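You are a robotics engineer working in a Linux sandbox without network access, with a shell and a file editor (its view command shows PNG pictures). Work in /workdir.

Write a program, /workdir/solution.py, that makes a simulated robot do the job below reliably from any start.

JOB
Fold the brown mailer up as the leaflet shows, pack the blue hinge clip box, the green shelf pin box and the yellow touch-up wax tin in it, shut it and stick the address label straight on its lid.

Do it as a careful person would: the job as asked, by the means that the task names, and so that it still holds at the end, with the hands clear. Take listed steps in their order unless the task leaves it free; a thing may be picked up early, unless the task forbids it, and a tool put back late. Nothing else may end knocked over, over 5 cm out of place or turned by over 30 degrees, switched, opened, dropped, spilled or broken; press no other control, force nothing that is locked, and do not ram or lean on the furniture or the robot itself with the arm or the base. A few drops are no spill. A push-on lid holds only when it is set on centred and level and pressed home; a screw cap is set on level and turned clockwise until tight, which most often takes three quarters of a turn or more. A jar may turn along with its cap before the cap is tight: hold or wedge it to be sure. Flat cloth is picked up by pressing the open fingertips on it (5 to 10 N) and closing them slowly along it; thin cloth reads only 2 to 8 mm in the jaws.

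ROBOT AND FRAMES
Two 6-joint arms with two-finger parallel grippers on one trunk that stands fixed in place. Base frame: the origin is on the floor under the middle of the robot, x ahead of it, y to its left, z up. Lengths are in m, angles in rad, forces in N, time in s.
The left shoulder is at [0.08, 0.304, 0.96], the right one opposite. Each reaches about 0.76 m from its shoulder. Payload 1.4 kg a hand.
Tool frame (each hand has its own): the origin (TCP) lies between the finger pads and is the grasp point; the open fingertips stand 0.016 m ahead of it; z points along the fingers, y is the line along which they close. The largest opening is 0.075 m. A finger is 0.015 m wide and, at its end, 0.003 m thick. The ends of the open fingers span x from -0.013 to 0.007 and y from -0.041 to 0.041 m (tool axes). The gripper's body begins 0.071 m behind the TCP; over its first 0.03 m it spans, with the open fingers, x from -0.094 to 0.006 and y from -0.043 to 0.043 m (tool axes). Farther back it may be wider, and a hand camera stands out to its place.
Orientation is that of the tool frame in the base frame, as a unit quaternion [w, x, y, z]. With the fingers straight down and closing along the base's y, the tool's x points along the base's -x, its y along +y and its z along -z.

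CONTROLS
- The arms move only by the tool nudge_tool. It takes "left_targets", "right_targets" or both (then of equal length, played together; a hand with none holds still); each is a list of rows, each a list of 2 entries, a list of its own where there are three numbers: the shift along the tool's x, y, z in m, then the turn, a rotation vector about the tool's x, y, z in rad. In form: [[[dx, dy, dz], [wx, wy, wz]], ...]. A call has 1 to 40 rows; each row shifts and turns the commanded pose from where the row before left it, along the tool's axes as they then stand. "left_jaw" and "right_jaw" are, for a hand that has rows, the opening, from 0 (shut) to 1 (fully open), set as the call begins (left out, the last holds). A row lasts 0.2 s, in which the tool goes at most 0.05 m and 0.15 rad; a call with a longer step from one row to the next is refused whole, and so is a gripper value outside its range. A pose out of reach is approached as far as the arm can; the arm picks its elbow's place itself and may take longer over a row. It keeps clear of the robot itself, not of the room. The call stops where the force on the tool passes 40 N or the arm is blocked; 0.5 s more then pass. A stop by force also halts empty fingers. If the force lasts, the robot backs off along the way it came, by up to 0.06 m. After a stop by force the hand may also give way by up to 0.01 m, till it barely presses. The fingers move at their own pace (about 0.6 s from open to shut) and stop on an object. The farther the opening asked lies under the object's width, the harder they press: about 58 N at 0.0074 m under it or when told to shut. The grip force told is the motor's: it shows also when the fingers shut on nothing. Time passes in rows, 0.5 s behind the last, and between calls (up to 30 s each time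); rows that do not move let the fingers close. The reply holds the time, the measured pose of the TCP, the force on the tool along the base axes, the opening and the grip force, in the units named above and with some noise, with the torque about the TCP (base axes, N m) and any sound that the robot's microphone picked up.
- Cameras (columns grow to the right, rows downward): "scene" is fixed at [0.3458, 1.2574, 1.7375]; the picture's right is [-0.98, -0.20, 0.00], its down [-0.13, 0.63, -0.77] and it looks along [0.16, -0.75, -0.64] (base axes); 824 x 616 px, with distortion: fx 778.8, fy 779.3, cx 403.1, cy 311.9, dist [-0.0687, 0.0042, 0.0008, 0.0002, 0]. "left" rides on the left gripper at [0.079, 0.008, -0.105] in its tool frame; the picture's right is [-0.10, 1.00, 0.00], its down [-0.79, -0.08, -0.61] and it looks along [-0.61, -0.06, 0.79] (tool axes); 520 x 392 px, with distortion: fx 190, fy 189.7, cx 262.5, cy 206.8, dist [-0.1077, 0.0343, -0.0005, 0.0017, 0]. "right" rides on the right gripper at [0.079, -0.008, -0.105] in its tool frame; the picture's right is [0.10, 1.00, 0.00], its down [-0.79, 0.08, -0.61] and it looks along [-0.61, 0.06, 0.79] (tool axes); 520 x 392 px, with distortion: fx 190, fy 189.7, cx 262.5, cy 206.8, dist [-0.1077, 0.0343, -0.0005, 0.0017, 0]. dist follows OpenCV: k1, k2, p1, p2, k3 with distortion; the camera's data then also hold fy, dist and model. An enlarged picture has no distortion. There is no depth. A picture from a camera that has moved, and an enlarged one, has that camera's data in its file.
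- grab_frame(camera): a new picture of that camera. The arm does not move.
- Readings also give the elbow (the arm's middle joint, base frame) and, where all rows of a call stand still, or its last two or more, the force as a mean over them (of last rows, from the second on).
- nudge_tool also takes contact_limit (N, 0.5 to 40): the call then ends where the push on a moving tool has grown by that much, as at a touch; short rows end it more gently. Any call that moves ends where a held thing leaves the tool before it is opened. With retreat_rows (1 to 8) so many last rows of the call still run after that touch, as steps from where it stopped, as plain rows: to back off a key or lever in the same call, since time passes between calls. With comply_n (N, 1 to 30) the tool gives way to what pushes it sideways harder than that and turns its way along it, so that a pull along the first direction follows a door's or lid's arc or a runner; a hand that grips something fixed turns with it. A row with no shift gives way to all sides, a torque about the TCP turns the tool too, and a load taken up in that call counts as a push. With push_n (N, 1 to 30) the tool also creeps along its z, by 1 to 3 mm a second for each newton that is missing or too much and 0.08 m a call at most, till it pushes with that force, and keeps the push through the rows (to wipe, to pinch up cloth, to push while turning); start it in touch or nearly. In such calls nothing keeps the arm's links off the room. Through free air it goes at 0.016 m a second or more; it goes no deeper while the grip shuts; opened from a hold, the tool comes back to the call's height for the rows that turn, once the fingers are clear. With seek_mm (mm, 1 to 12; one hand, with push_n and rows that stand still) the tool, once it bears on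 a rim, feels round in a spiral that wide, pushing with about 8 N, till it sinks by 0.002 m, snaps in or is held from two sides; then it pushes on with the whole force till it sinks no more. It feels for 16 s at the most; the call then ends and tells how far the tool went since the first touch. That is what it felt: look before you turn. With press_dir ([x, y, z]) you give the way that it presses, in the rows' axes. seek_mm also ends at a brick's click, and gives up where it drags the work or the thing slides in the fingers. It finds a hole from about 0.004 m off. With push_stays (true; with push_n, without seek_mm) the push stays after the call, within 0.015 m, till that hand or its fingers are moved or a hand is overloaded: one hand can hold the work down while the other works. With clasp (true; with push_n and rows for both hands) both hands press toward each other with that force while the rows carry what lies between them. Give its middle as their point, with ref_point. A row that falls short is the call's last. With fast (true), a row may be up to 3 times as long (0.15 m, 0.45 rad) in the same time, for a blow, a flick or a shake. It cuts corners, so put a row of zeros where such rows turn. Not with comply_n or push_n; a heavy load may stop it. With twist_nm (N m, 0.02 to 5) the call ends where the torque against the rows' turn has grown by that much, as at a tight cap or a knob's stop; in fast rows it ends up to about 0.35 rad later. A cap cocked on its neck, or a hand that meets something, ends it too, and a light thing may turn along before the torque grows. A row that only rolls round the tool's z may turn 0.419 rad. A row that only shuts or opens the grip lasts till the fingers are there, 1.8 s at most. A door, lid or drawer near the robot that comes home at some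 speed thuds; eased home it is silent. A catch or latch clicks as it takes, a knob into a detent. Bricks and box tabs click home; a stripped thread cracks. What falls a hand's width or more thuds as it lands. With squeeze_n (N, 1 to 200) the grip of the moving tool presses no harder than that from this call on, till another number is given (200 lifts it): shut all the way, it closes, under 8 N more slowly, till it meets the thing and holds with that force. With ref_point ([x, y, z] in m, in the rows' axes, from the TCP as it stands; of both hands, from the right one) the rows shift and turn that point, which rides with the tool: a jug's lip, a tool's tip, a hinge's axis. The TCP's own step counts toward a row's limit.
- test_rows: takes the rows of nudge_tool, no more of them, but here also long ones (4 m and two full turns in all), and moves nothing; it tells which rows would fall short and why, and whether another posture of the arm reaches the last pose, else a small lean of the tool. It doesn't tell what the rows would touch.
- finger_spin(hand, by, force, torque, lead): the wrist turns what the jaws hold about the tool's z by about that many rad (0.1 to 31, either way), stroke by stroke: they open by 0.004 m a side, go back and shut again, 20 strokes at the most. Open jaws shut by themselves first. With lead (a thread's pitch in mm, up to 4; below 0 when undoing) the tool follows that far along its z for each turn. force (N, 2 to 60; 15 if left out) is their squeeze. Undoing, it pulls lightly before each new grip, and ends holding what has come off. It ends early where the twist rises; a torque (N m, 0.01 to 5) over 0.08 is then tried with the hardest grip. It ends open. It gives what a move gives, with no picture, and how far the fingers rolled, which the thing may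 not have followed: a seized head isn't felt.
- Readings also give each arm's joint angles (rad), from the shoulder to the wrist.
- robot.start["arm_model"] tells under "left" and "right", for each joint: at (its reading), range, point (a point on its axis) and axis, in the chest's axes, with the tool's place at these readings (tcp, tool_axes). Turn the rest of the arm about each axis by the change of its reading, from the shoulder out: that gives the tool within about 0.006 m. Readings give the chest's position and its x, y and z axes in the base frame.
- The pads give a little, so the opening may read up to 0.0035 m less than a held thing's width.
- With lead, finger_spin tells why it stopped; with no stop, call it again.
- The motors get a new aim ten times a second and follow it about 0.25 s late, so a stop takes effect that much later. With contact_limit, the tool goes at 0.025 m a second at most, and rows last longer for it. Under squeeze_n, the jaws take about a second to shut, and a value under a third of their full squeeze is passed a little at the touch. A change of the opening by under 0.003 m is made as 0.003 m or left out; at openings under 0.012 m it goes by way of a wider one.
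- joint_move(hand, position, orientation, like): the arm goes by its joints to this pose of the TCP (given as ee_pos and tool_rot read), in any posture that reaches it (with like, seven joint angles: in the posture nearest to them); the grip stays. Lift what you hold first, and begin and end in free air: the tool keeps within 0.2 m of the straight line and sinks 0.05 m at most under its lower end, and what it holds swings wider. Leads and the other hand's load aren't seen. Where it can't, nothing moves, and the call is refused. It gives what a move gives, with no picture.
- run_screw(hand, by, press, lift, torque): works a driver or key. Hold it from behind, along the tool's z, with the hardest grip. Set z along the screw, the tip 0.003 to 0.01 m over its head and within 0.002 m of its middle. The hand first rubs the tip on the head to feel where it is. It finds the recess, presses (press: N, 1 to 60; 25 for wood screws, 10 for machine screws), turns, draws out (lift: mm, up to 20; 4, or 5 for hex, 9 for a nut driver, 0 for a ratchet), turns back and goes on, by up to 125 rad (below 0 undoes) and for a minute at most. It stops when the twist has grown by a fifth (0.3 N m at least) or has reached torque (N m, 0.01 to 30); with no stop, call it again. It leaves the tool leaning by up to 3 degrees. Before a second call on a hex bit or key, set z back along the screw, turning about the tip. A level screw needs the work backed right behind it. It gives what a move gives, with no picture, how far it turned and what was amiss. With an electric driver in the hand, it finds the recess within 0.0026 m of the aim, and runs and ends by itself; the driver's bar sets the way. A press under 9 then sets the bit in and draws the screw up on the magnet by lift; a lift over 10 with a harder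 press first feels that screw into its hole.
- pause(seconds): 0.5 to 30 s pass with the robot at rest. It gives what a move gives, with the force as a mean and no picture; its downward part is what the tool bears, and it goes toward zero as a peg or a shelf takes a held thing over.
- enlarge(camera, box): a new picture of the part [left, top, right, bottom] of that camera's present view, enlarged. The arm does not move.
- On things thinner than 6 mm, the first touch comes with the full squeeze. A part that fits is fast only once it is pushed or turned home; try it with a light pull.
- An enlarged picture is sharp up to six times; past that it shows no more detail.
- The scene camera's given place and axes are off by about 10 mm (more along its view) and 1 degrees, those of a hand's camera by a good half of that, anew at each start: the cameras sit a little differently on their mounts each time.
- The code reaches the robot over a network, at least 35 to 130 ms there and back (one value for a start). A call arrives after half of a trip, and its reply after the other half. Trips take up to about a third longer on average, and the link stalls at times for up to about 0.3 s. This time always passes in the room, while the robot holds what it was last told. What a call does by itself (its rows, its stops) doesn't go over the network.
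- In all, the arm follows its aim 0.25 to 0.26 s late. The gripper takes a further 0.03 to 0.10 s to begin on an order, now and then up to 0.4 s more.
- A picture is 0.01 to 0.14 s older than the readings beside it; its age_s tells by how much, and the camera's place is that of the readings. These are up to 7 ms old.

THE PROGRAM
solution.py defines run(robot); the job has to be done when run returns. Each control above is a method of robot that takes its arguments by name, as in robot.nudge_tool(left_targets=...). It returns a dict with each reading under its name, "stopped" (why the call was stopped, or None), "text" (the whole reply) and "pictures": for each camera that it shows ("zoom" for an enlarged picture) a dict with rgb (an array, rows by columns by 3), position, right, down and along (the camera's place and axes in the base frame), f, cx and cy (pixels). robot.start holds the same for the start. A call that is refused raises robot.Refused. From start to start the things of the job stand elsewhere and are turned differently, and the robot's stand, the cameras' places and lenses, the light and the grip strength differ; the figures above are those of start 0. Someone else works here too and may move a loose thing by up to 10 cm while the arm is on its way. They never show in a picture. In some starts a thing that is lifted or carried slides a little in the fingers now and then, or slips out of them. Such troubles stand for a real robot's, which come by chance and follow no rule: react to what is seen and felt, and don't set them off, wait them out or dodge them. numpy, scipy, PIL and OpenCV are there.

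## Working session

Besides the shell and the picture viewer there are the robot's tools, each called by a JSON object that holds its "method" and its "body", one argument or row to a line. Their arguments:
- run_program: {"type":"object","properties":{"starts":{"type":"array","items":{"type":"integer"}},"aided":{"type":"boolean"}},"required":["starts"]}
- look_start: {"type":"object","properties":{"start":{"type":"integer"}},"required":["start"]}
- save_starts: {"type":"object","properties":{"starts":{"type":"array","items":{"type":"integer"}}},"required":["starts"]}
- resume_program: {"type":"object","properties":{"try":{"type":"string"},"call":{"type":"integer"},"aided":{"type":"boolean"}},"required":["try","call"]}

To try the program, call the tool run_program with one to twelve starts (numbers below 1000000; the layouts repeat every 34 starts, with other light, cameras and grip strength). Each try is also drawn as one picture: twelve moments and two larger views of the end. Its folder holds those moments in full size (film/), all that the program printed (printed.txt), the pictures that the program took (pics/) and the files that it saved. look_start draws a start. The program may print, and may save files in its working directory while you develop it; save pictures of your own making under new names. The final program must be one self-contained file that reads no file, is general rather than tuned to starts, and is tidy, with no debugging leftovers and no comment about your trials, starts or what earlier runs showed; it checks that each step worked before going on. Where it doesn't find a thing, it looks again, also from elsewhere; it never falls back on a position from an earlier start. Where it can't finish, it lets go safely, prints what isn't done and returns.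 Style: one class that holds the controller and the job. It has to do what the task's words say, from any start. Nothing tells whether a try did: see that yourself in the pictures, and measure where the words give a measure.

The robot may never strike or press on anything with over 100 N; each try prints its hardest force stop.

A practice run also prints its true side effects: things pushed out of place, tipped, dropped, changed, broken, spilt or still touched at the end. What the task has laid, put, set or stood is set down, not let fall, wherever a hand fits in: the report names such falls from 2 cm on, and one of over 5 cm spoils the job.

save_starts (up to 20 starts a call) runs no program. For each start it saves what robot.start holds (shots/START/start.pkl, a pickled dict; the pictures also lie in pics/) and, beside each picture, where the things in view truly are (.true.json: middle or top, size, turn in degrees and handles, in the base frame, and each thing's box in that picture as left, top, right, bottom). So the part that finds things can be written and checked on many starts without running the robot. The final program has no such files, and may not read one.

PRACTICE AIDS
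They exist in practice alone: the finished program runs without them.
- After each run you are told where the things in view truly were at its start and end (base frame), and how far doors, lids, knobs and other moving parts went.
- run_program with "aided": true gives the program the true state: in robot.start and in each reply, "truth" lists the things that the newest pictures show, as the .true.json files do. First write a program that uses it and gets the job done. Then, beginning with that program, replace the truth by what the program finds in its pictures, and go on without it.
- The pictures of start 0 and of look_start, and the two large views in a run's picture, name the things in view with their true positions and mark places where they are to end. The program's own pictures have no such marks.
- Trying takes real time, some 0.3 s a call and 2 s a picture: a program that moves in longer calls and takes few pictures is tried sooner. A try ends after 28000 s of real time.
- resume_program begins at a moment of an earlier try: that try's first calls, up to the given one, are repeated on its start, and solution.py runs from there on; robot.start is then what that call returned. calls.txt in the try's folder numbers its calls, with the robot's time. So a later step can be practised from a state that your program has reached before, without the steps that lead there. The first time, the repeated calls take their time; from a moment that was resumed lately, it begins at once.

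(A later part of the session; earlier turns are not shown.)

```bash
cd /workdir && cat src/e_fold.py
```

```text
    # ------------------------------------------------------------ sliding the mailer

    def upright(self, hand, p, force=(0, 0, 0)):
        return self.within_reach(hand, tip_at(p, axes(-UP, [-1, 0, 0]))), np.array(force, float)

    def drag(self, points, goal, press=9):
        """Presses a fingertip of each hand on the given point of the card and moves both till the box is at the goal."""
        def at(hand, box, z, force=(0, 0, 0)):
            return self.upright(hand, apply(box, [*points[hand], z]), force)
        self.go({h: [at(h, self.box, 0.1), at(h, self.box, 0.015)] for h in HANDS}, jaws={h: 0 for h in HANDS})
        turn, shift = wrap(heading_of(goal) - heading_of(self.box)), goal[:3, 3] - self.box[:3, 3]
        stages = [pose(turn_z(turn * u) @ self.box[:3, :3], self.box[:3, 3] + shift * u) for u in np.linspace(0, 1, 6)]
        paths = {}
        for h in HANDS:
            pulls = [0.52 * press * unit(apply(b, [*points[h], 0]) - apply(a, [*points[h], 0]) + 1e-9)
                     for a, b in zip(stages, stages[1:])]
            paths[h] = [at(h, self.box, CARD, -UP * press), at(h, self.box, CARD, pulls[0] - UP * press)]
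            paths[h] += [at(h, box, CARD, pull - UP * press) for box, pull in zip(stages[1:], pulls)]
        if self.go(paths, speed=0.07, still=1):
            self.settle(HANDS, 7, 2, 0.006, (1, 1, 0))
        tips = np.array([apply(self.true_pose(h), TIP)[:2] for h in HANDS])
        turn = np.angle(complex(*(tips[0] - tips[1])) / complex(*(points['left'] - points['right'])), deg=True)
        self.box = on_bench(*tips.mean(0), turn)
        for h in HANDS: self.log('dragged', h)
        self.go({h: [at(h, self.box, z) for z in (CARD, 0.02, 0.13)] for h in HANDS}, still=1)

    def bring_blank(self, goal):
        """Drags the flat blank to the goal, turning it by an eighth of a turn at the most in one go."""
        for _ in range(9):
            far, turn = gap(self.box, goal)
            if far < 0.012 and turn < 0.05:
                return
            stop = between(self.box, goal, min(1, 0.8 / turn))
            across = between(self.box, stop, 0.5)[1, :2]
            self.drag({hand: -0.1 * SIDE[hand] * across for hand in HANDS}, stop)
            self.watch()
        raise Unfinished('the blank does not slide to its place')

    # ------------------------------------------------------------ folding

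    def spot(self, hand, out, y, z, toward=0, tilt=0, roll=0, force=(0, 0, 0)):
        """A fingertip's pose and force in the box frame, X counted toward the hand's own side.

        The fingers lean by tilt, inward at toward 0 and to the back at 90. Roll swings the camera outward.
        """
        flip = np.array([SIDE[hand], 1, 1])
        camera = turn_z(roll) @ [0, -1, 0] if np.isscalar(roll) else np.array(roll)
        R = axes(lean(180 - toward, tilt) * flip, camera * flip)
        return self.within_reach(hand, self.box @ tip_at(flip * [out, y, z], R)), self.box[:3, :3] @ (flip * force)

    def tip(self, hand):
        return apply(inverse(self.box) @ self.true_pose(hand), TIP) * [SIDE[hand], 1, 1]

    def lookout(self, hand):
        if self.angles['left outer wall'] > 80:
            return self.spot(hand, 0.21, -0.01, 0.18, 15, 20, 25)
        return self.spot(hand, 0.13, -0.03, 0.16, 20, 22, 30)

    def shifted(self, hand, place, out=0.0, y=0.0, z=0.0):
        M = place[0] if isinstance(place, tuple) else place
        return self.within_reach(hand, pose(p=self.box[:3, :3] @ [SIDE[hand] * out, y, z]) @ M)

    def backed(self, hand, by):
        return self.arms[hand].aim @ pose(p=[0, 0, -by])

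    def pressing(self, hand, out, y, toward, tilt, roll, force=(0, 0, -16)):
        """The way down to the card and the press that holds it on the bench."""
        z = CARD + 0.004 * cos_sin(tilt)[1]
        return [self.spot(hand, out, y, z + 0.012, toward, tilt, roll), self.spot(hand, out, y, z, toward, tilt, roll),
                self.spot(hand, out, y, z, toward, tilt, roll, force)]

    def unpress(self, hand):
        """Takes a pressing hand off the card; the jaws part a little, since the card may cling to their tips."""
        self.go({hand: [self.arms[hand].aim, self.backed(hand, 0.008)]}, speed=0.05)
        self.go({hand: [self.backed(hand, 0.003)]}, jaws={hand: 0.15}, still=1)

    def lift_rim(self, hand, crease, outward, width, angle, push, attitude, dwell=0, fade=0.6):
        """Presses the outer finger's pad against the rim of a flap that lies flat, and carries it up by friction."""
        crease, outward, half = np.array(crease), np.array(outward), self.arms[hand].jaw * OPENING / 2

        def at(r, z, inward=0.0, up=0.0):
            M, force = self.spot(hand, *(crease + r * outward), z, *attitude, force=(*(-inward * outward), up))
            return M @ pose(p=[0, half * np.sign(M[2, 1]), 0]), force

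        def pad():
            M = inverse(self.box) @ self.true_pose(hand)
            p = apply(M, TIP - [0, half * np.sign(M[2, 1]), 0])
            return (p[:2] * [SIDE[hand], 1] - crease) @ outward, p[2]
        self.go({hand: [at(width + 0.009, 0.012)]}, speed=0.1)
        self.go({hand: [at(width + 0.007, 0, 0, -2.5)]}, speed=0.05)
        z = np.clip(pad()[1], -0.003, 0.001)
        self.go({hand: [at(width, z, 3, -2.5), at(width, z, push + 1, -2)]}, speed=0.03)
        self.log(f'rim {np.multiply(pad(), 1e3).round(1)}', hand)
        if pad()[0] < width - 0.012:
            self.go({hand: [at(width + 0.009, 0.003)]}, speed=0.05)
            return
        radius = np.clip(pad()[0], width - 0.006, width + 0.006)
        self.go({hand: [at(radius * c, z + radius * s, push * (1 - fade * s), c - (1 - fade / 1.2) * push * s)
                        for c, s in map(cos_sin, np.linspace(0, angle, 7)[1:])]}, speed=0.05, still=dwell)
        self.log(f'lifted {np.multiply(pad(), 1e3).round(1)}', hand)
        c, s = cos_sin(angle)
        self.go({hand: [at(radius * c + 0.002, z + radius * s), at(width + 0.006, z + radius * s + 0.005)]}, speed=0.1)
        self.log('left', hand)

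    def hold_down(self, hand, out, y, attitude):
        path = self.pressing(hand, out, y, *attitude)
        if self.arms[hand].force.any():
            if gap(self.arms[hand].aim, path[-1][0])[0] < 0.012 and gap(self.arms[hand].aim, path[-1][0])[1] < 0.15:
                return
            self.leave(hand)
        self.go({hand: [self.shifted(hand, path[0], z=0.06)]}, jaws={hand: 0})
        self.go({hand: path}, speed=0.1)

    def fold_wall(self, wall):
        """Stands the front or the back wall up: by its left ear at first, then by pushing it far over."""
        ear, pushes = f'left {wall.split()[0]} ear', 0
        for _ in range(12):
            angle = self.angles[wall]
            if angle > 85.5 - 4 * max(pushes - 1, 0):
                return
            if angle < 25 and self.angles[ear] < 11:
                self.lift_ear(wall)
            else:
                self.hold_down('right', *WALL_HOLDS[wall])
                if angle < 40 or self.angles[ear] > 6:
                    self.raise_wall(wall, ear)
                else:
                    (self.push_back_wall if wall == 'back wall' else self.push_front_wall)()
                    pushes += 1
            self.park('left')
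            self.watch({wall: (0, 110), ear: (-10, 50)}, ['left'])
        raise Unfinished(f'the {wall} does not stand')

    def lift_ear(self, wall):
        """Gives the wall's left ear a first bend, so that a finger can get under it."""
        hand, way = 'left', 1 if wall == 'back wall' else -1
        self.hold_down('right', -0.005, 0.02 * way, (-15, 25, 50) if way > 0 else (20, 25, 70))
        self.go({hand: [self.spot(hand, 0.16, 0.08 * way, 0.05, 0, 13, 0)]}, jaws={hand: 0.5})
        self.lift_rim(hand, (EAR_X, 0.08 * way), (1, 0), 0.0523, 48, 5, (0, 13, 0), 3)
        self.go({hand: [self.spot(hand, 0.17, 0.08 * way, 0.07, 0, 13, 0)]})

    def ear_grip(self, hand, wall, angle, ear, slant):
        """The pose in which the jaws pinch the wall's ear at these fold angles, slanting toward the wall's crease."""
        flip, way = np.array([SIDE[hand], 1, 1]), -1 if wall == 'front wall' else 1
        (c, s), (ce, se), (cs, ss) = cos_sin(angle), cos_sin(ear), cos_sin(slant)
        radial = np.array([0, way * c, s])
        outward = np.array([ce, -way * s * se, c * se])
        R = axes(-(cs * outward + ss * radial) * flip, way * (ss * outward - cs * radial) * flip)
        p = np.array([EAR_X, way * WALL_Y, CARD / 2]) + 0.031 * radial + 0.035 * outward
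        return self.box @ tip_at(p * flip, R, np.array([-0.002, 0, 0.006]))

    def pinches(self, hand):
        """Whether there is card between the shut jaws."""
        return self.reading[f'{hand}_gripper_width'] > 0.001

    def follow(self, hand, poses, **options):
        """Goes through the poses, taking the path up again where loose card has slipped in the jaws."""
        if not self.go({hand: poses}, **options):
            self.go({hand: poses[-1:]}, **options)

    def raise_wall(self, wall, ear):
        """Takes the ear between the jaws, turns the wall up by it and bends the ear back into the wall's plane."""
        hand, angle, (*stages, rest) = 'left', self.angles[wall], WALL_STAGES[wall]
        if angle > 25:
            stages = [(angle, self.angles[ear] + 5, rest[2] - 6)] + [s for s in stages if s[0] > 80]
        grip = self.ear_grip(hand, wall, *stages[0])
        before = grip @ pose(p=[0, 0, -0.033]) if angle > 25 else self.shifted(hand, grip, 0.048)
        self.go({hand: [self.shifted(hand, before, 0.012, 0, 0.04)]}, jaws={hand: 0.3})
        self.go({hand: [before]}, speed=0.1)
        self.go({hand: [grip]}, speed=0.06)
        self.go({}, jaws={hand: 0}, still=6, squeeze_n=20)
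        for a, b in zip(stages, stages[1:]):
            self.follow(hand, [self.ear_grip(hand, wall, *u) for u in np.linspace(a, b, 5)[1:]])
        self.wait(9)
        self.log('dwelt', hand)
        self.follow(hand, [self.ear_grip(hand, wall, *u) for u in np.linspace(stages[-1], rest, 4)[1:]])
        self.go({}, jaws={hand: 0.35}, still=2, squeeze_n=200)
        self.go({hand: [self.backed(hand, 0.04), self.shifted(hand, self.backed(hand, 0.04), z=0.04),
                        self.spot(hand, 0.18, -0.03, 0.14, 10, 25, 10)]})
        self.angles.update({wall: 52, ear: 0})

    def overbend(self, hand, at, start, angle, stiffness, dwell, firm=0):
        """Pushes a flap from its start far beyond where it is to rest, and keeps it there till the crease has set."""
        self.go({hand: [at(a, push=stiffness * min(a - start, 70)) for a in np.linspace(start, angle, 13)[1:]]}, speed=0.06)
        self.settle([hand], 110 * stiffness)
        self.log('settled', hand)
        if firm:
            (aim, way), force = at(angle, push=1), self.arms[hand].force[:3]
            self.go({hand: [(aim, force + way * (firm - force @ way))]}, still=1)
        self.wait(dwell)
        self.log('dwelt', hand)
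        self.go({hand: [at(a, push=stiffness * p) for a, p in ((angle - 20, 35), (angle - 45, 7))]}, speed=0.08)

    def push_back_wall(self, angle=150):
        hand, start = 'left', self.angles['back wall']

        def at(a, off=0.0, out=None, push=0.0):
            (c, s), u = cos_sin(a), np.clip((a - 70) / 70, 0, 1)
            y, z = WALL_Y + 0.048 * c + (off + 0.007) * s, CARD / 2 + 0.048 * s - (off + 0.007) * c
            return self.spot(hand, out or 0.082 - 0.012 * u, y, z, -8, 63 - 23 * u, 0, (0, -push * s, push * c))
        first = at(start, 0.012, 0.17)
        self.go({hand: [self.shifted(hand, first, z=z) for z in (0.06, 0)]}, jaws={hand: 0})
        self.go({hand: [at(start, 0.012)]}, speed=0.07)
        self.overbend(hand, at, start, angle, 0.075, 15, 15)
        last = at(88, 0.015, 0.17)
        self.go({hand: [at(88, 0.015), last, self.shifted(hand, last, z=0.07)]})
        self.angles['back wall'] = 85

    def push_front_wall(self, angle=152):
        hand, start = 'left', self.angles['front wall']

        def at(a, off=0.0, push=0.0):
            c, s = cos_sin(a)
            y = WALL_Y + max(0.046 * c + 0.007 * s, 0.0585 * c + 0.003) if a < 90 else WALL_Y + 0.046 * c + 0.007 * s
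            return self.spot(hand, 0.05, -y - off, max(CARD / 2 + 0.046 * s - 0.007 * c, 0.004),
                             *scheduled(FRONT_PUSH, a), (0, push * max(s, c), push * c))
        first = at(start, 0.012)
        self.go({hand: [self.shifted(hand, first, z=0.05)]}, jaws={hand: 0})
        self.go({hand: [first]}, speed=0.1)
        self.log('behind', hand)
        self.overbend(hand, at, start, angle, 0.07, 15, 15)
        last = at(88, 0.015)
        self.go({hand: [last, self.shifted(hand, last, 0.03, 0, 0.06)]})
        self.angles['front wall'] = 85

    def squeeze_flap(self, hand, place, rows, sweep=True):
        """Slides the parted jaws in astride a panel, sweeping its flap along, and squeezes the flap flat to the panel.

        place(past, across, push) is the fingertips' pose so far past the crease and so far to the side it folds to.
        """
        opening = 0.038
        inside = opening / 2 - 0.004
        first = -0.02 - opening / 2 if sweep else inside
        self.go({hand: [self.shifted(hand, place(-0.06, first, 0), z=z) for z in (0.06, 0.009)]}, jaws={hand: opening / OPENING})
        self.go({hand: [place(*u) for u in ((-0.042, first, 0), (-0.038, 0, 0), (-0.025, inside, 1), (-0.005, inside, 2),
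                                            (0.015, inside, 2.5))]}, speed=0.06, still=1)
        self.settle([hand], 6, close=0.003)
        self.log('deep', hand)
        self.go({hand: [place(0.015, 0.004, 1.5)]}, speed=0.02, jaws={hand: 0}, still=rows, squeeze_n=15)
        self.log(f'shut {self.reading[hand + "_gripper_width"]}', hand)
        out = [place(past, inside, 0) for past in (0.005, -0.035, -0.055)]
        self.go({hand: out[:2] + [self.shifted(hand, out[2], z=z) for z in (0.034, 0.07)]}, speed=0.1,
                jaws={hand: opening / OPENING}, squeeze_n=200)

    def squeeze_ear(self, hand, end, rows):
        name, way = f'{hand} {end} ear', 1 if end == 'back' else -1

        def place(past, across, push):
            return self.spot(hand, EAR_X - past, way * (WALL_Y - across), 0.026, 0, *((44, -87) if way > 0 else (38, -82)),
                             (-push, 0, 0))
        self.squeeze_flap(hand, place, rows, self.angles[name] < 40)
        self.angles[name] = 86

    def fold_ears(self, hand):
        for end in ('back', 'front'):
            name, rows = f'{hand} {end} ear', 6
            for _ in range(4):
                if self.angles[name] > 77:
                    break
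                self.hold_down(OTHER[hand], 0.045, 0, (10, 23, 88))
                self.squeeze_ear(hand, end, rows)
                self.park(hand)
                self.watch({name: (-10, 120), f'{end} wall': (50, 100)}, [hand])
                rows += 10
            else:
                raise Unfinished(f'the {name} does not stay in')
        self.park(*HANDS)

    def astride(self, hand, out, z, tilt, slant, force=(0, 0, 0), y=-0.008, half=0.0):
        """A pose whose jaws close across the side wall. The point given lies half outside of their middle."""
        (c, s), (cs, ss) = cos_sin(tilt), cos_sin(slant)
        toward, total = np.degrees(np.arctan2(ss, s * cs)), np.degrees(np.arccos(c * cs))
        return self.spot(hand, out - half * c, y, z + half * s, toward, total, 0, force)

    def lift_side(self, hand):
        self.go({hand: [self.spot(hand, 0.215, 0, 0.1, 0, 13, 0)]}, jaws={hand: 0.5})
        self.lift_rim(hand, ((TOP_X + INNER_X) / 2, 0), (1, 0), 0.06, 62, 7.5, (0, 13, 0), 6, 0.2)
        self.go({hand: [self.spot(hand, 0.225, 0, 0.1, 0, 13, 0)]})

    def raise_side(self, hand, jaw):
        """Takes the inner wall between the jaws and draws the side up by it, so that the outer wall's crease sets."""
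        def at(outer, inner, off=0.0, up=0.0, push=0.0, half=0.0):
            (c, s), (ci, si) = cos_sin(outer), cos_sin(inner)
            return self.astride(hand, OUTER_X + 0.0626 * c + 0.035 * ci + off, CARD / 2 + 0.0626 * s + 0.035 * si + up,
                                90 - inner, 15, (-push * s, 0, 0), -0.02, half)
        wide = jaw * OPENING / 2 - 0.015
        first = (6 + 450 * wide, 44 + 180 * wide)
        self.go({hand: [at(0, 42, 0.062, 0.07, half=wide)]}, jaws={hand: jaw})
        self.go({hand: [at(*u, half=wide) for u in ((0, 42, 0.06, -0.008), (0, 42, 0.02, -0.008), (4, 42, 0, -0.003))]}, speed=0.07)
        self.log('around', hand)
        self.go({hand: [at(*first)]}, jaws={hand: 0}, still=7, squeeze_n=20)
        self.log(f'shut {self.reading[hand + "_gripper_width"]}', hand)
        if self.pinches(hand):
            self.follow(hand, [at(*u, push=2.2) for u in np.linspace(first, (88, 92), 7)[1:]], speed=0.1)
            self.wait(8)
            self.log(f'dwelt {self.reading[hand + "_gripper_width"]}', hand)
            self.follow(hand, [at(*u) for u in np.linspace((88, 92), (56, 66), 4)[1:]], speed=0.1)
        self.go({}, jaws={hand: 0.35}, still=2, squeeze_n=200)
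        self.go({hand: [self.backed(hand, 0.05), self.shifted(hand, self.backed(hand, 0.05), z=0.03)]})

    def roll_side(self, hand):
        """One finger backs the outer wall while the other rolls the inner wall over; then the palm presses its tabs home."""
        opening, face, foot = 0.048, OUTER_X + CARD / 2, 0.09

        def at(out, z, tilt, slant, force=(0, 0, 0), half=opening / 2):
            return self.astride(hand, out, z, tilt, slant, force, np.interp(slant, (25, 50), (-0.008, 0.026)), half)

        def palm(z, rub, push):
            M, force = at(foot, z, 0, 50, (7, 0, -rub), -0.009)
            return M, np.r_[force - UP * push, np.cross(M[:3, :3] @ (PALM_EDGE - TIP), -UP * push)]
        self.go({hand: [at(0.235, 0.15, 45, 10), at(0.235, 0.03, 45, 10)]}, jaws={hand: opening / OPENING})
        self.go({hand: [at(0.19, 0.03, 45, 20, (-1, 0, 0)), at(0.135, 0.042, 45, 36, (-2, 0, 0))]}, speed=0.07)
        self.log('over', hand)
        self.follow(hand, [at(face, 0.04, 45, 42, (-3, 0, -1))], speed=0.05, still=1)
        self.follow(hand, [at(face, *u, (-2.5, 0, -1.5)) for u in ((0.038, 30, 46), (0.036, 15, 49), (0.036, 0, 50))],
                    speed=0.04, still=1)
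        self.log('rolled', hand)
        self.follow(hand, [at(face, 0.03, 0, 50, (0, 0, -1), 0.005)], speed=0.02, jaws={hand: 0}, still=7, squeeze_n=35)
        self.log(f'shut {self.reading[hand + "_gripper_width"]} {self.reading[hand + "_grasp_force"]}', hand)
        self.go({hand: [at(face, 0.03, 0, 50, (6, 0, -1), 0.005)]})
        self.follow(hand, [palm(0.03, 1, 0)], speed=0.02, jaws={hand: 0.24}, still=1, squeeze_n=200)
        self.follow(hand, [palm(0.015, 4, 2)], speed=0.02, still=1)
        self.log('rubbed', hand)
        for push in (8, 14, 19, 22):
            if self.clicks >= 2 or not self.go({hand: [palm(0.013, 3, push)]}, speed=0.02, still=2):
                break
            self.log(f'palm {push}', hand)
        self.follow(hand, [at(face, 0.014, 0, 50, half=0.005)], jaws={hand: 0.4}, still=2)
        self.go({hand: [at(face, 0.08, 0, 45, half=0.005)]}, speed=0.12)

    def seat_tabs(self, hand):
        """Presses on the rolled wall's top, harder and harder, till both of its tabs have clicked home."""
        def at(z, push=0):
            return self.spot(hand, 0.094, 0, z, 0, 5, 85, (0, 0, -push))
        self.go({hand: [at(0.12), at(0.08)]}, jaws={hand: 0.5}, still=1)
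        self.settle([hand], 3, 1)
        for push in (3, 12, 19, 25, 31):
            if self.clicks >= 2 or self.tip(hand)[2] < 0.052 or not self.go({hand: [at(0.063, push)]}, speed=0.03, still=2):
                break
            self.log(f'seat {push}', hand)
        self.go({hand: [at(0.063), at(0.09)]})

    def fold_side(self, hand):
        """Lifts, raises, rolls and seats the side wall, each as its state asks for, till both tabs have clicked."""
        names = [f'{hand} {part}' for part in ('outer wall', 'wall top', 'inner wall')]
        self.clicks = 0
        for attempt in range(12):
            if self.angles[names[0]] > 78:
                self.park(*HANDS)
                self.seat_tabs(hand)
                states = ROLLED_SIDE
            else:
                self.hold_down(OTHER[hand], 0.015, -0.01, (60, 29, 0))
                if self.angles[names[0]] > 33:
                    self.roll_side(hand)
                    states = ROLLED_SIDE + RAISED_SIDE
                else:
                    self.lift_side(hand)
                    self.raise_side(hand, 1 if attempt in (2, 4, 5) else 0.7)
                    states = RAISED_SIDE
            self.park(hand)
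            self.watch(None, [hand], [dict(zip(names, state)) for state in states])
            if self.clicks >= 2 and self.angles[names[0]] > 78:
                self.angles.update({**dict(zip(names, (90, 85, 95))), 'front wall': 89, 'back wall': 89,
                                    f'{hand} front ear': 90, f'{hand} back ear': 90})
                return self.park(*HANDS)
        raise Unfinished(f'the {hand} side wall is not locked')

    def slide(self, goal):
        """Takes the front wall between the jaws and slides the box to the goal."""
        hand = 'left' if goal[1, 3] + self.box[1, 3] > 0 else 'right'

        def at(z):
            return self.spot(hand, 0.045, -WALL_Y - 0.003, z, 0, 12, 90)
        for _ in range(3):
            self.watch()
            if np.less(gap(self.box, goal), (0.012, 0.07)).all():
                return
            beside = self.spot(OTHER[hand], 0.2 + max(0, SIDE[hand] * (goal[1, 3] - self.box[1, 3])), -0.03, 0.18, 20, 22, 30)
            self.go({OTHER[hand]: [beside]})
            self.pinch(hand, [at(0.12), at(0.08)], at(0.036))
            start, path = self.box, []
            for u in np.linspace(0, 1, 5)[1:]:
                self.box = between(start, goal, u)
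                path.append(at(0.036))
            self.follow(hand, path, speed=0.08, still=1)
            self.log('slid', hand)
            self.let_go(hand, [at(0.1)])
            self.park(*HANDS)
        self.watch()

    def leave(self, hand):
        """Takes a hand that holds the box down off it."""
        if self.pinches(hand):
            self.let_go(hand, [])
        else:
            self.unpress(hand)
        self.go({hand: [self.backed(hand, 0.07), self.lookout(hand)]}, still=1)

    def park(self, *hands):
        """Takes the hands to where their cameras overlook the box."""
        for hand in hands:
            if self.arms[hand].force[2] < -10:
                self.leave(hand)
        self.go({hand: [self.lookout(hand)] for hand in hands}, still=1)
        for hand in hands:
            self.anchor(hand)
```

```bash
cd /workdir && cat src/f_shut.py src/h_label.py src/i_job.py
```

```text
    # ------------------------------------------------------------ shutting

    def pinch(self, hand, above, grip, jaw=0.45, squeeze=20):
        """Comes to the grip by way of the poses above it and shuts the jaws. Tells whether they hold card."""
        self.go({hand: above}, jaws={hand: jaw})
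        self.go({hand: [grip]}, speed=0.08)
        self.go({}, jaws={hand: 0}, still=6, squeeze_n=squeeze)
        return self.pinches(hand)

    def let_go(self, hand, away, jaw=0.45):
        self.go({hand: [self.arms[hand].aim]})
        self.go({}, jaws={hand: jaw}, still=2, squeeze_n=200)
        if away:
            self.go({hand: away}, still=1)

    def hold_side(self, hand):
        """Takes the locked side wall between the jaws and presses the box down by it."""
        def at(z, y=-0.02, force=(0, 0, 0)):
            return self.astride(hand, 0.095, z, 0, 38, force, y)
        if self.arms[hand].force[2] > -10:
            self.pinch(hand, [at(0.13, -0.05), at(0.08)], at(0.036), squeeze=40)
            self.go({hand: [at(0.036, force=(0, 0, -13))]})

    def on_lid(self, along, ahead, lid=None):
        """The Y and Z of the point so far along the lid from its crease and so far ahead of it."""
        (cw, sw), lid = cos_sin(self.angles['back wall']), self.angles['lid'] if lid is None else lid
        c, s = cos_sin(self.angles['back wall'] + lid)
        return WALL_Y + WALL_SPAN * cw + along * c - ahead * s, CARD / 2 + WALL_SPAN * sw + along * s + ahead * c

    def fold_wing(self, hand, dwell):
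        """Turns the lid's wing forward between the jaws, then pushes it on with the outer finger till it is nearly flat."""
        name, half = f'{hand} wing', 0.014

        def held(angle, r=0.024):
            c, s = cos_sin(angle)
            return self.spot(hand, WING_X + r * c, *self.on_lid(0.06, r * s), angle, 52, 90 - angle)

        def pushed(angle, push=0.0, off=0.0):
            c, s = cos_sin(angle)
            return self.spot(hand, WING_X + 0.034 * c + (0.002 + off) * s - half,
                             *self.on_lid(0.06, 0.034 * s - (0.002 + off) * c, np.interp(angle, (100, 150), (0, -6))),
                             90, 52, 0, (-push * s, -push * c, 0))
        start = self.angles[name]
        if start < 60:
            above = [self.shifted(hand, held(start, 0.075), z=z) for z in (0.06, 0.015)]
            if not self.pinch(hand, above, held(start), 0.5):
                return self.let_go(hand, above[::-1])
            self.log('pinched', hand)
            self.follow(hand, [held(angle) for angle in np.linspace(start, 92, 7)[1:]])
            self.log('turned', hand)
        else:
            self.go({hand: [self.shifted(hand, pushed(start, 0, 0.008), 0, y, z) for y, z in ((-0.06, 0.04), (-0.04, 0), (0, 0))]},
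                    jaws={hand: 2 * half / OPENING})
        self.follow(hand, [pushed(92, 1)], speed=0.03, jaws={hand: 2 * half / OPENING}, still=2, squeeze_n=200)
        self.overbend(hand, pushed, 92, 157, 0.05, dwell)
        self.go({hand: [pushed(85), self.shifted(hand, pushed(85), 0, -0.05, 0.01)]}, speed=0.1)
        self.angles[name] = 88

    def across_lid(self, hand, y, z, pitch, force=(0, 0, 0), back=0.0):
        """A pose whose jaws close across the lid's far edge. The point given lies so far back of their middle."""
        s, (c, sn) = SIDE[hand], cos_sin(pitch)
        R = rexp([np.radians(pitch), 0, 0]) @ axes(lean(180, 30) * [s, 1, 1], [s, 0, 0])
        M = self.box @ tip_at([s * 0.025, y - back * c, z - back * sn], R)
        return self.within_reach(hand, M), self.box[:3, :3] @ force

    def fold_tuck(self, hand):
        """Turns the tuck flap forward between the jaws, then pushes it on with the upper finger."""
        half, lean = 0.012, 14

        def held(angle, lid, r=0.034, push=0.0):
            c, s = cos_sin(angle)
            return self.across_lid(hand, *self.on_lid(LID_SPAN + r * c, r * s, lid), max(angle + lid, 8), (0, push, 0))

        def pushed(angle, push=0.0):
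            c, s = cos_sin(angle)
            return self.across_lid(hand, *self.on_lid(LID_SPAN + 0.038 * c + 0.002 * s, 0.038 * s - 0.002 * c, lean),
                                   np.interp(angle, (60, 90), (72, 55)), (0, np.interp(angle, (60, 120), (0.1, 0.55)) * push, -push), half)
        start, lid = self.angles['tuck flap'], self.angles['lid']
        if not self.pinch(hand, [held(start, lid, 0.075)], held(start, lid), 0.5, 30):
            return self.let_go(hand, [held(start, lid, 0.075)])
        self.log('pinched', hand)
        self.follow(hand, [held(angle, 0, push=angle / 70) for angle in np.linspace(start, 75, 6)[1:]])
        self.log('turned', hand)
        self.wait(7)
        self.follow(hand, [held(60, lean, 0.038)], speed=0.04, still=1)
        self.log('leant', hand)
        self.follow(hand, [pushed(61, 1.5)], speed=0.02, jaws={hand: 2 * half / OPENING}, still=1, squeeze_n=200)
        self.log('opened', hand)
        for angles in ((70, 80, 90), (100, 110, 115)):
            self.go({hand: [pushed(angle, np.interp(angle, (60, 80, 115), (2, 5, 7.5))) for angle in angles]}, speed=0.04, still=1)
            self.log(f'push {angles[-1]}', hand)
        self.wait(4)
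        self.go({hand: [pushed(100, 2), pushed(65), self.shifted(hand, pushed(60), 0.02, -0.04, 0.02)]}, speed=0.1)
        self.angles.update({'tuck flap': 68, 'lid': 4})

    def close_lid(self, hand, depth=0.014):
        """Carries the lid down with the tuck flap bent far in between the parted jaws, till the flap is in the box."""
        def wedged(lid, depth, push=0.0, turn=0.0, ahead=0.034):
            c, s = cos_sin(lid)
            return self.across_lid(hand, *self.on_lid(LID_SPAN - depth, ahead, lid), np.interp(lid, (16, 68), (12, 42)),
                                   (0, push * s - turn * c, -push * c - turn * s), -self.arms[hand].jaw * OPENING / 2)

        def pressed(lid, pitch, push, half):
            c, s = cos_sin(lid)
            return self.across_lid(hand, *self.on_lid(0.068, -0.002, lid), pitch, (0, -push * c, -push * s), half)

        def lag(lid):
            """How far the fingertip trails its aim along the lid, and round the lid's crease."""
            (c, s), (_, y, z) = cos_sin(lid), self.box[:3, :3].T @ (apply(self.true_pose(hand), TIP) - apply(self.arms[hand].aim, TIP))
            return z * c - y * s, y * c + z * s
        lid, turn = self.angles['lid'], 1.8
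        self.arms[hand].jaw = 0.038 / OPENING
        before = wedged(lid, -0.06, ahead=0.031)
        self.go({hand: [before]}, jaws={hand: 0.038 / OPENING})
        entry = [wedged(lid, -0.03, ahead=0.031), wedged(lid + 5, 0, 3, ahead=0.033)]
        lid = min(lid + 12, 62)
        self.go({hand: entry + [wedged(lid, depth, 5.5)]}, speed=0.05, still=1)
        self.log('wedged', hand)
        if lag(lid)[0] > 0.012:
            self.go({hand: [before]}, speed=0.08)
            return
        for goal, push, opening in ((38, 5, 0.038), (54, 5, 0.042), (68, 3.5, 0.042), (68, 3.5, 0.042), (68, 3.5, 0.042)):
            if goal > lid or (goal == lid and lag(lid)[1] > 0.008):
                turn = np.clip(turn + 250 * (lag(lid)[1] - 0.004), 1.8, 7)
                self.arms[hand].jaw = opening / OPENING
                self.go({hand: [wedged(angle, depth, push, turn) for angle in np.linspace(lid, goal, 3)[1:]]}, speed=0.07,
                        jaws={hand: opening / OPENING}, still=int(goal == lid))
                lid = goal
                self.log(f'moved {turn:.1f}', hand)
        self.go({hand: [pressed(69, 24, 2, 0.022)]}, speed=0.04)
        self.log('over', hand)
        self.go({hand: [pressed(71, 12, 2.5, 0.032)]}, speed=0.02, jaws={hand: 0.064 / OPENING}, still=1)
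        self.log('in', hand)
        self.go({hand: [pressed(80, 10, 5, 0.032), pressed(90, 8, 8, 0.032), pressed(90, 8, 14, 0.032)]}, speed=0.04, still=2)
        self.log('down', hand)
        self.wait(10)
        self.go({hand: [pressed(90, 8, 0, 0.032), self.shifted(hand, pressed(90, 8, 0, 0.032), z=0.09)]}, speed=0.1)

    # ------------------------------------------------------------ labelling

    def take_label(self, grip):
        """Pinches the label's free end and peels it off. Tells whether it has left the feeder."""
        hand = 'right'

        def at(y, z):
            return self.label @ tip_at([0, y, z], label_attitude(*grip))

        def sight():
            found = fit_label(self.look(hand), self.label, True)
            self.log(f'label {found.score:.2f} {fm(apply(inverse(self.label), found.pose[:3, 3]) * 1e3)} {heading_of(inverse(self.label) @ found.pose):.0f}')
            if found.score > 0.2 and np.less(gap(found.pose, self.label), (0.02, 0.2)).all():
                self.label = found.pose
            return found.score > 0.2
        self.overlook(hand, *self.label[:2, 3], 0.22)
        self.go({hand: [at(-0.07, 0.09)]}, jaws={hand: 0.35}, still=2)
        sight()
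        self.lab2()
        self.go({hand: [at(-0.058, 0.03), at(-0.055, 0)]}, speed=0.1, still=1)
        self.settle([hand], 3)
        self.go({hand: [(at(-0.026, 0.004), self.arms[hand].force)]}, speed=0.05, still=1)
        self.log('around', hand)
        self.go({}, jaws={hand: 0}, still=6, squeeze_n=20)
        self.log(f'shut {self.reading[hand + "_gripper_width"]}', hand)
        for path in (((-0.027, 0.02), (-0.015, 0.045)), ((-0.01, 0.07), (-0.03, 0.11))):
            self.follow(hand, [at(*point) for point in path], speed=0.04, still=1)
        if not sight():
            return True
        self.go({}, jaws={hand: 0.35}, still=2, squeeze_n=200)
        return False

    def lay_label(self, grip):
        """Sets the label's far end on the lid, lowers the rest, and lets go while the left hand holds it down."""
        def at(slope, reach=0.066, up=0.0):
            c, s = cos_sin(slope)
            return self.box @ tip_at([LABEL_X, 0.04 - reach * c, LID_Z + reach * s + up], label_attitude(*grip[:2]))

        def finger(z, push=0):
            return self.spot('left', -LABEL_X, 0.026, LID_Z + z, 0, 33, 90, (0, 0, -push))
        droop = 96 - LABEL_TILT
        self.watch(cameras=['left'])
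        self.go({'right': [at(droop, 0.068, 0.06)]}, speed=0.12, still=1)
        self.watch(cameras=['left'])
        self.go({'right': [at(droop, 0.068, 0.015)]}, speed=0.12, still=1)
        self.settle(['right'], 2, 2, 0.0015)
        self.lab('above')
        self.go({'right': [at(droop, 0.068, -0.002)]}, speed=0.03, still=1)
        self.lab('touch')
        self.follow('right', [at(slope) for slope in np.linspace(droop, 8, 5)[1:]], speed=0.03, still=1)
        self.lab('laid')
        self.go({'left': [finger(0.06), finger(0.015)]}, jaws={'left': 0})
        self.go({'left': [finger(0.002), finger(0.002, 8)]}, speed=0.04, still=2)
        self.lab('held')
        self.go({}, jaws={'right': 0.16}, still=2, squeeze_n=200)
        self.lab('open')
        self.follow('right', [self.shifted('right', at(8), 0, -0.02, 0.002), self.shifted('right', at(8), 0, -0.04, 0.03)], speed=0.03, still=1)
        self.lab('off')
        self.go({'right': [self.shifted('right', at(8), 0.05, -0.03, 0.1), self.lookout('right')]})
        self.go({'left': [finger(0.002), finger(0.03)]}, speed=0.06)

    def rub_label(self):
        """Presses the label on with the left hand's fingertips, row by row."""
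        for opening, rows in ((0.014, (0.03, 0.01, -0.01, -0.03)), (0.044, (-0.031, -0.01, 0.01, 0.031))):
            path = [self.spot('left', -LABEL_X, y, LID_Z + z, 90, 0, 0, (0, 0, -push))
                    for y in rows for z, push in ((0.014, 0), (0, 0), (0, 9), (0, 9), (0, 0), (0.014, 0))]
            self.go({'left': path[:1]}, jaws={'left': opening / OPENING})
            self.go({'left': path}, speed=0.07)
            self.lab('dabbed')
        self.go({'left': [self.shifted('left', path[-1], z=0.05), self.lookout('left')]}, still=1)

    # ------------------------------------------------------------ the job

    def find_label(self):
        """Looks for the label from above till two looks from different places agree."""
        seen = [locate_label(view) for view in self.survey if view.camera == 'right']
        for x, y in LABEL_LOOKOUTS:
            found = locate_label(self.overlook('right', x, y, 0.27))
            self.log(f'label {found.score:.2f} {fm(found.pose[:3, 3] * 1e3)} {heading_of(found.pose):.0f}')
            if found.score > 0.3 and any(f.score > 0.2 and np.less(gap(f.pose, found.pose), (0.025, 0.3)).all() for f in seen):
                self.label = found.pose
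                return
            seen.append(found)
        raise Unfinished('the label is not to be seen')

    def find_items(self):
        views = [self.overlook('left', x, y) for x, y in ITEM_LOOKOUTS[:2]]
        self.wood = bench_map(self.survey + views, self.box)
        for item in ITEMS:
            if not self.sight_item(item, views + [view for view in self.survey if view.camera == 'left']):
                self.search_item(item)
            self.ilog(item)

    def label_grip(self):
        """The plainest way to take the label that leaves the arm some leeway."""
        def leeway(grip):
            return min(0.1, *(self.leeway('right', self.label @ tip_at([0, y, z], label_attitude(*grip)))
                              for y, z in ((-0.07, 0.09), (-0.055, 0), (-0.026, 0.004), (-0.01, 0.07))))
        return max(LABEL_GRIPS, key=leeway)

    def in_the_way(self, item):
        return room_left(outline_of(self.places[item.name], item.size), self.plan).min() < 0.008

    def make_room(self):
        """Plans where the mailer is to lie, and moves the items out of its way."""
        self.find_label()
        self.find_items()
        self.plan = plan_places(self.box, self.label, -88 if self.label_grip()[:2] == (1, 0) else -70)
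        self.log('plan ' + ' '.join(fm([*M[:2, 3] * 1e3, heading_of(M)]) for M in self.plan.route + [self.plan.right, self.plan.rest]))
        for _ in range(9):
            blocking = [item for item in ITEMS if self.in_the_way(item)]
            if not blocking:
                return
            self.set_aside(max(blocking, key=lambda item: self.places[item.name][1, 3]))
        raise Unfinished('there is no room to fold the mailer')

    def fold_box(self):
        self.park(*HANDS)
        self.watch()
        for goal in self.plan.route[1:]:
            self.bring_blank(goal)
        self.park(*HANDS)
        self.watch()
        self.checkpoint('dragged')
        self.fold_wall('back wall')
        self.fold_wall('front wall')
        self.checkpoint('walls')
        self.fold_ears('left')
        self.slide(self.plan.ears)
        self.fold_ears('right')
        self.slide(self.plan.right)
        self.checkpoint('ears')
        self.fold_side('right')
        self.slide(self.plan.rest)
        self.checkpoint('rside')
        self.fold_side('left')
        self.watch()
        self.checkpoint('sides')

    def lies_inside(self, item):
        view = self.look_in()
        box = fit_mailer([view], self.box, self.angles).box
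        found = locate_item(view, item, box[:3, 3], BENCH + CARD)
        if found.score < 0.4:
            return False
        self.places[item.name] = found.pose
        self.log(f'inside {found.score:.2f} {fm(apply(inverse(box), found.pose[:3, 3]) * 1e3)}')
        self.ilog(item)
        return (np.abs(apply(inverse(box), found.pose[:3, 3])[:2]) < (0.08, 0.045)).all()

    def pack(self, item):
        for _ in range(6):
            self.rise('left', 0.14)
            self.overlook('left', *self.places[item.name][:2, 3])
            self.refind(item)
            if not self.grip_choices(item, item.tilts):
                self.set_aside(item)
                continue
            tilt = self.pick_up(item, item.tilts)
            if tilt is None:
                continue
            self.put_in(item, tilt)
            if self.holds(item) and self.carrying:
                self.put_down(item, self.free_place(item, tilt), tilt)
            elif self.lies_inside(item):
                return
            self.carrying = False
        raise Unfinished(f'the {item.name} is not packed')

    def fold_flaps(self):
        self.park(*HANDS)
        self.watch({'left wing': (-40, 120), 'right wing': (-40, 120), 'lid': (-3, 25)})
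        for hand in HANDS:
            name = f'{hand} wing'
            for dwell in (6, 8, 12, 16, 20):
                if self.angles[name] > 84:
                    break
                if self.arms[hand].force[2] < -10:
                    self.park(hand)
                    self.watch()
                self.hold_side(OTHER[hand])
                self.fold_wing(hand, dwell)
                self.park(hand)
                self.watch({name: (-40, 130), 'lid': (-3, 25)}, [hand])
            else:
                raise Unfinished(f'the {name} does not stay in')
        for _ in range(4):
            if self.angles['tuck flap'] > 48:
                return self.park(*HANDS)
            self.hold_side('left')
            self.go({'right': [self.spot('right', 0.1, -0.03, 0.24, 45, 35, 50)]})
            self.fold_tuck('right')
            self.park('right')
            self.watch({'tuck flap': (0, 100), 'lid': (-3, 25)}, ['right'])
        raise Unfinished('the tuck flap does not stay in')

    def shut_box(self):
        self.fold_flaps()
        self.checkpoint('flaps')
        self.watch({'lid': (-3, 25)})
        for _ in range(5):
            self.go({'left': [self.spot('left', 0.25, -0.01, 0.16, 20, 22, 30)],
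                     'right': [self.spot('right', 0.1, -0.03, 0.24, 45, 35, 50)]})
            self.close_lid('right')
            self.park(*HANDS)
            still_open = shows_items([self.look(hand) for hand in HANDS], self.box)
            states = OPEN_LID if still_open else ((91, 90), (72, 100), *OPEN_LID[2:])
            self.watch(guesses=[{'lid': lid, 'tuck flap': tuck} for lid, tuck in states])
            if self.angles['lid'] > 86:
                self.angles.update({'lid': 91, 'tuck flap': 90})
                return
        raise Unfinished('the lid is not shut')

    def label_box(self):
        grip = self.label_grip()
        self.log(f'grip {grip}')
        if not any(self.take_label(grip) for _ in range(3)):
            raise Unfinished('the label does not come off the feeder')
        self.checkpoint('held')
        self.lay_label(grip)
        self.rub_label()
        self.park(*HANDS)
        self.watch()
        wanted = self.box @ pose(p=[LABEL_X, 0, LID_Z])
        found = max((fit_label(self.look(hand), wanted, False) for hand in HANDS), key=lambda fit: fit.score)
        self.lab(f'end {found.score:.2f} {fm(apply(inverse(wanted), found.pose[:3, 3]) * 1e3)} {heading_of(inverse(wanted) @ found.pose):.0f}')
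        if found.score < 0.08 or np.greater(gap(found.pose, wanted), (0.015, 0.14)).any():
            raise Unfinished('the label does not lie straight on the lid')

    def work(self):
        self.calibrate()
        self.log('cal ' + fm(self.misfit, 1))
        self.make_room()
        self.checkpoint('room')
        self.fold_box()
        for item in ITEMS:
            self.pack(item)
        self.checkpoint('packed')
        self.shut_box()
        self.checkpoint('shut')
        self.label_box()
```

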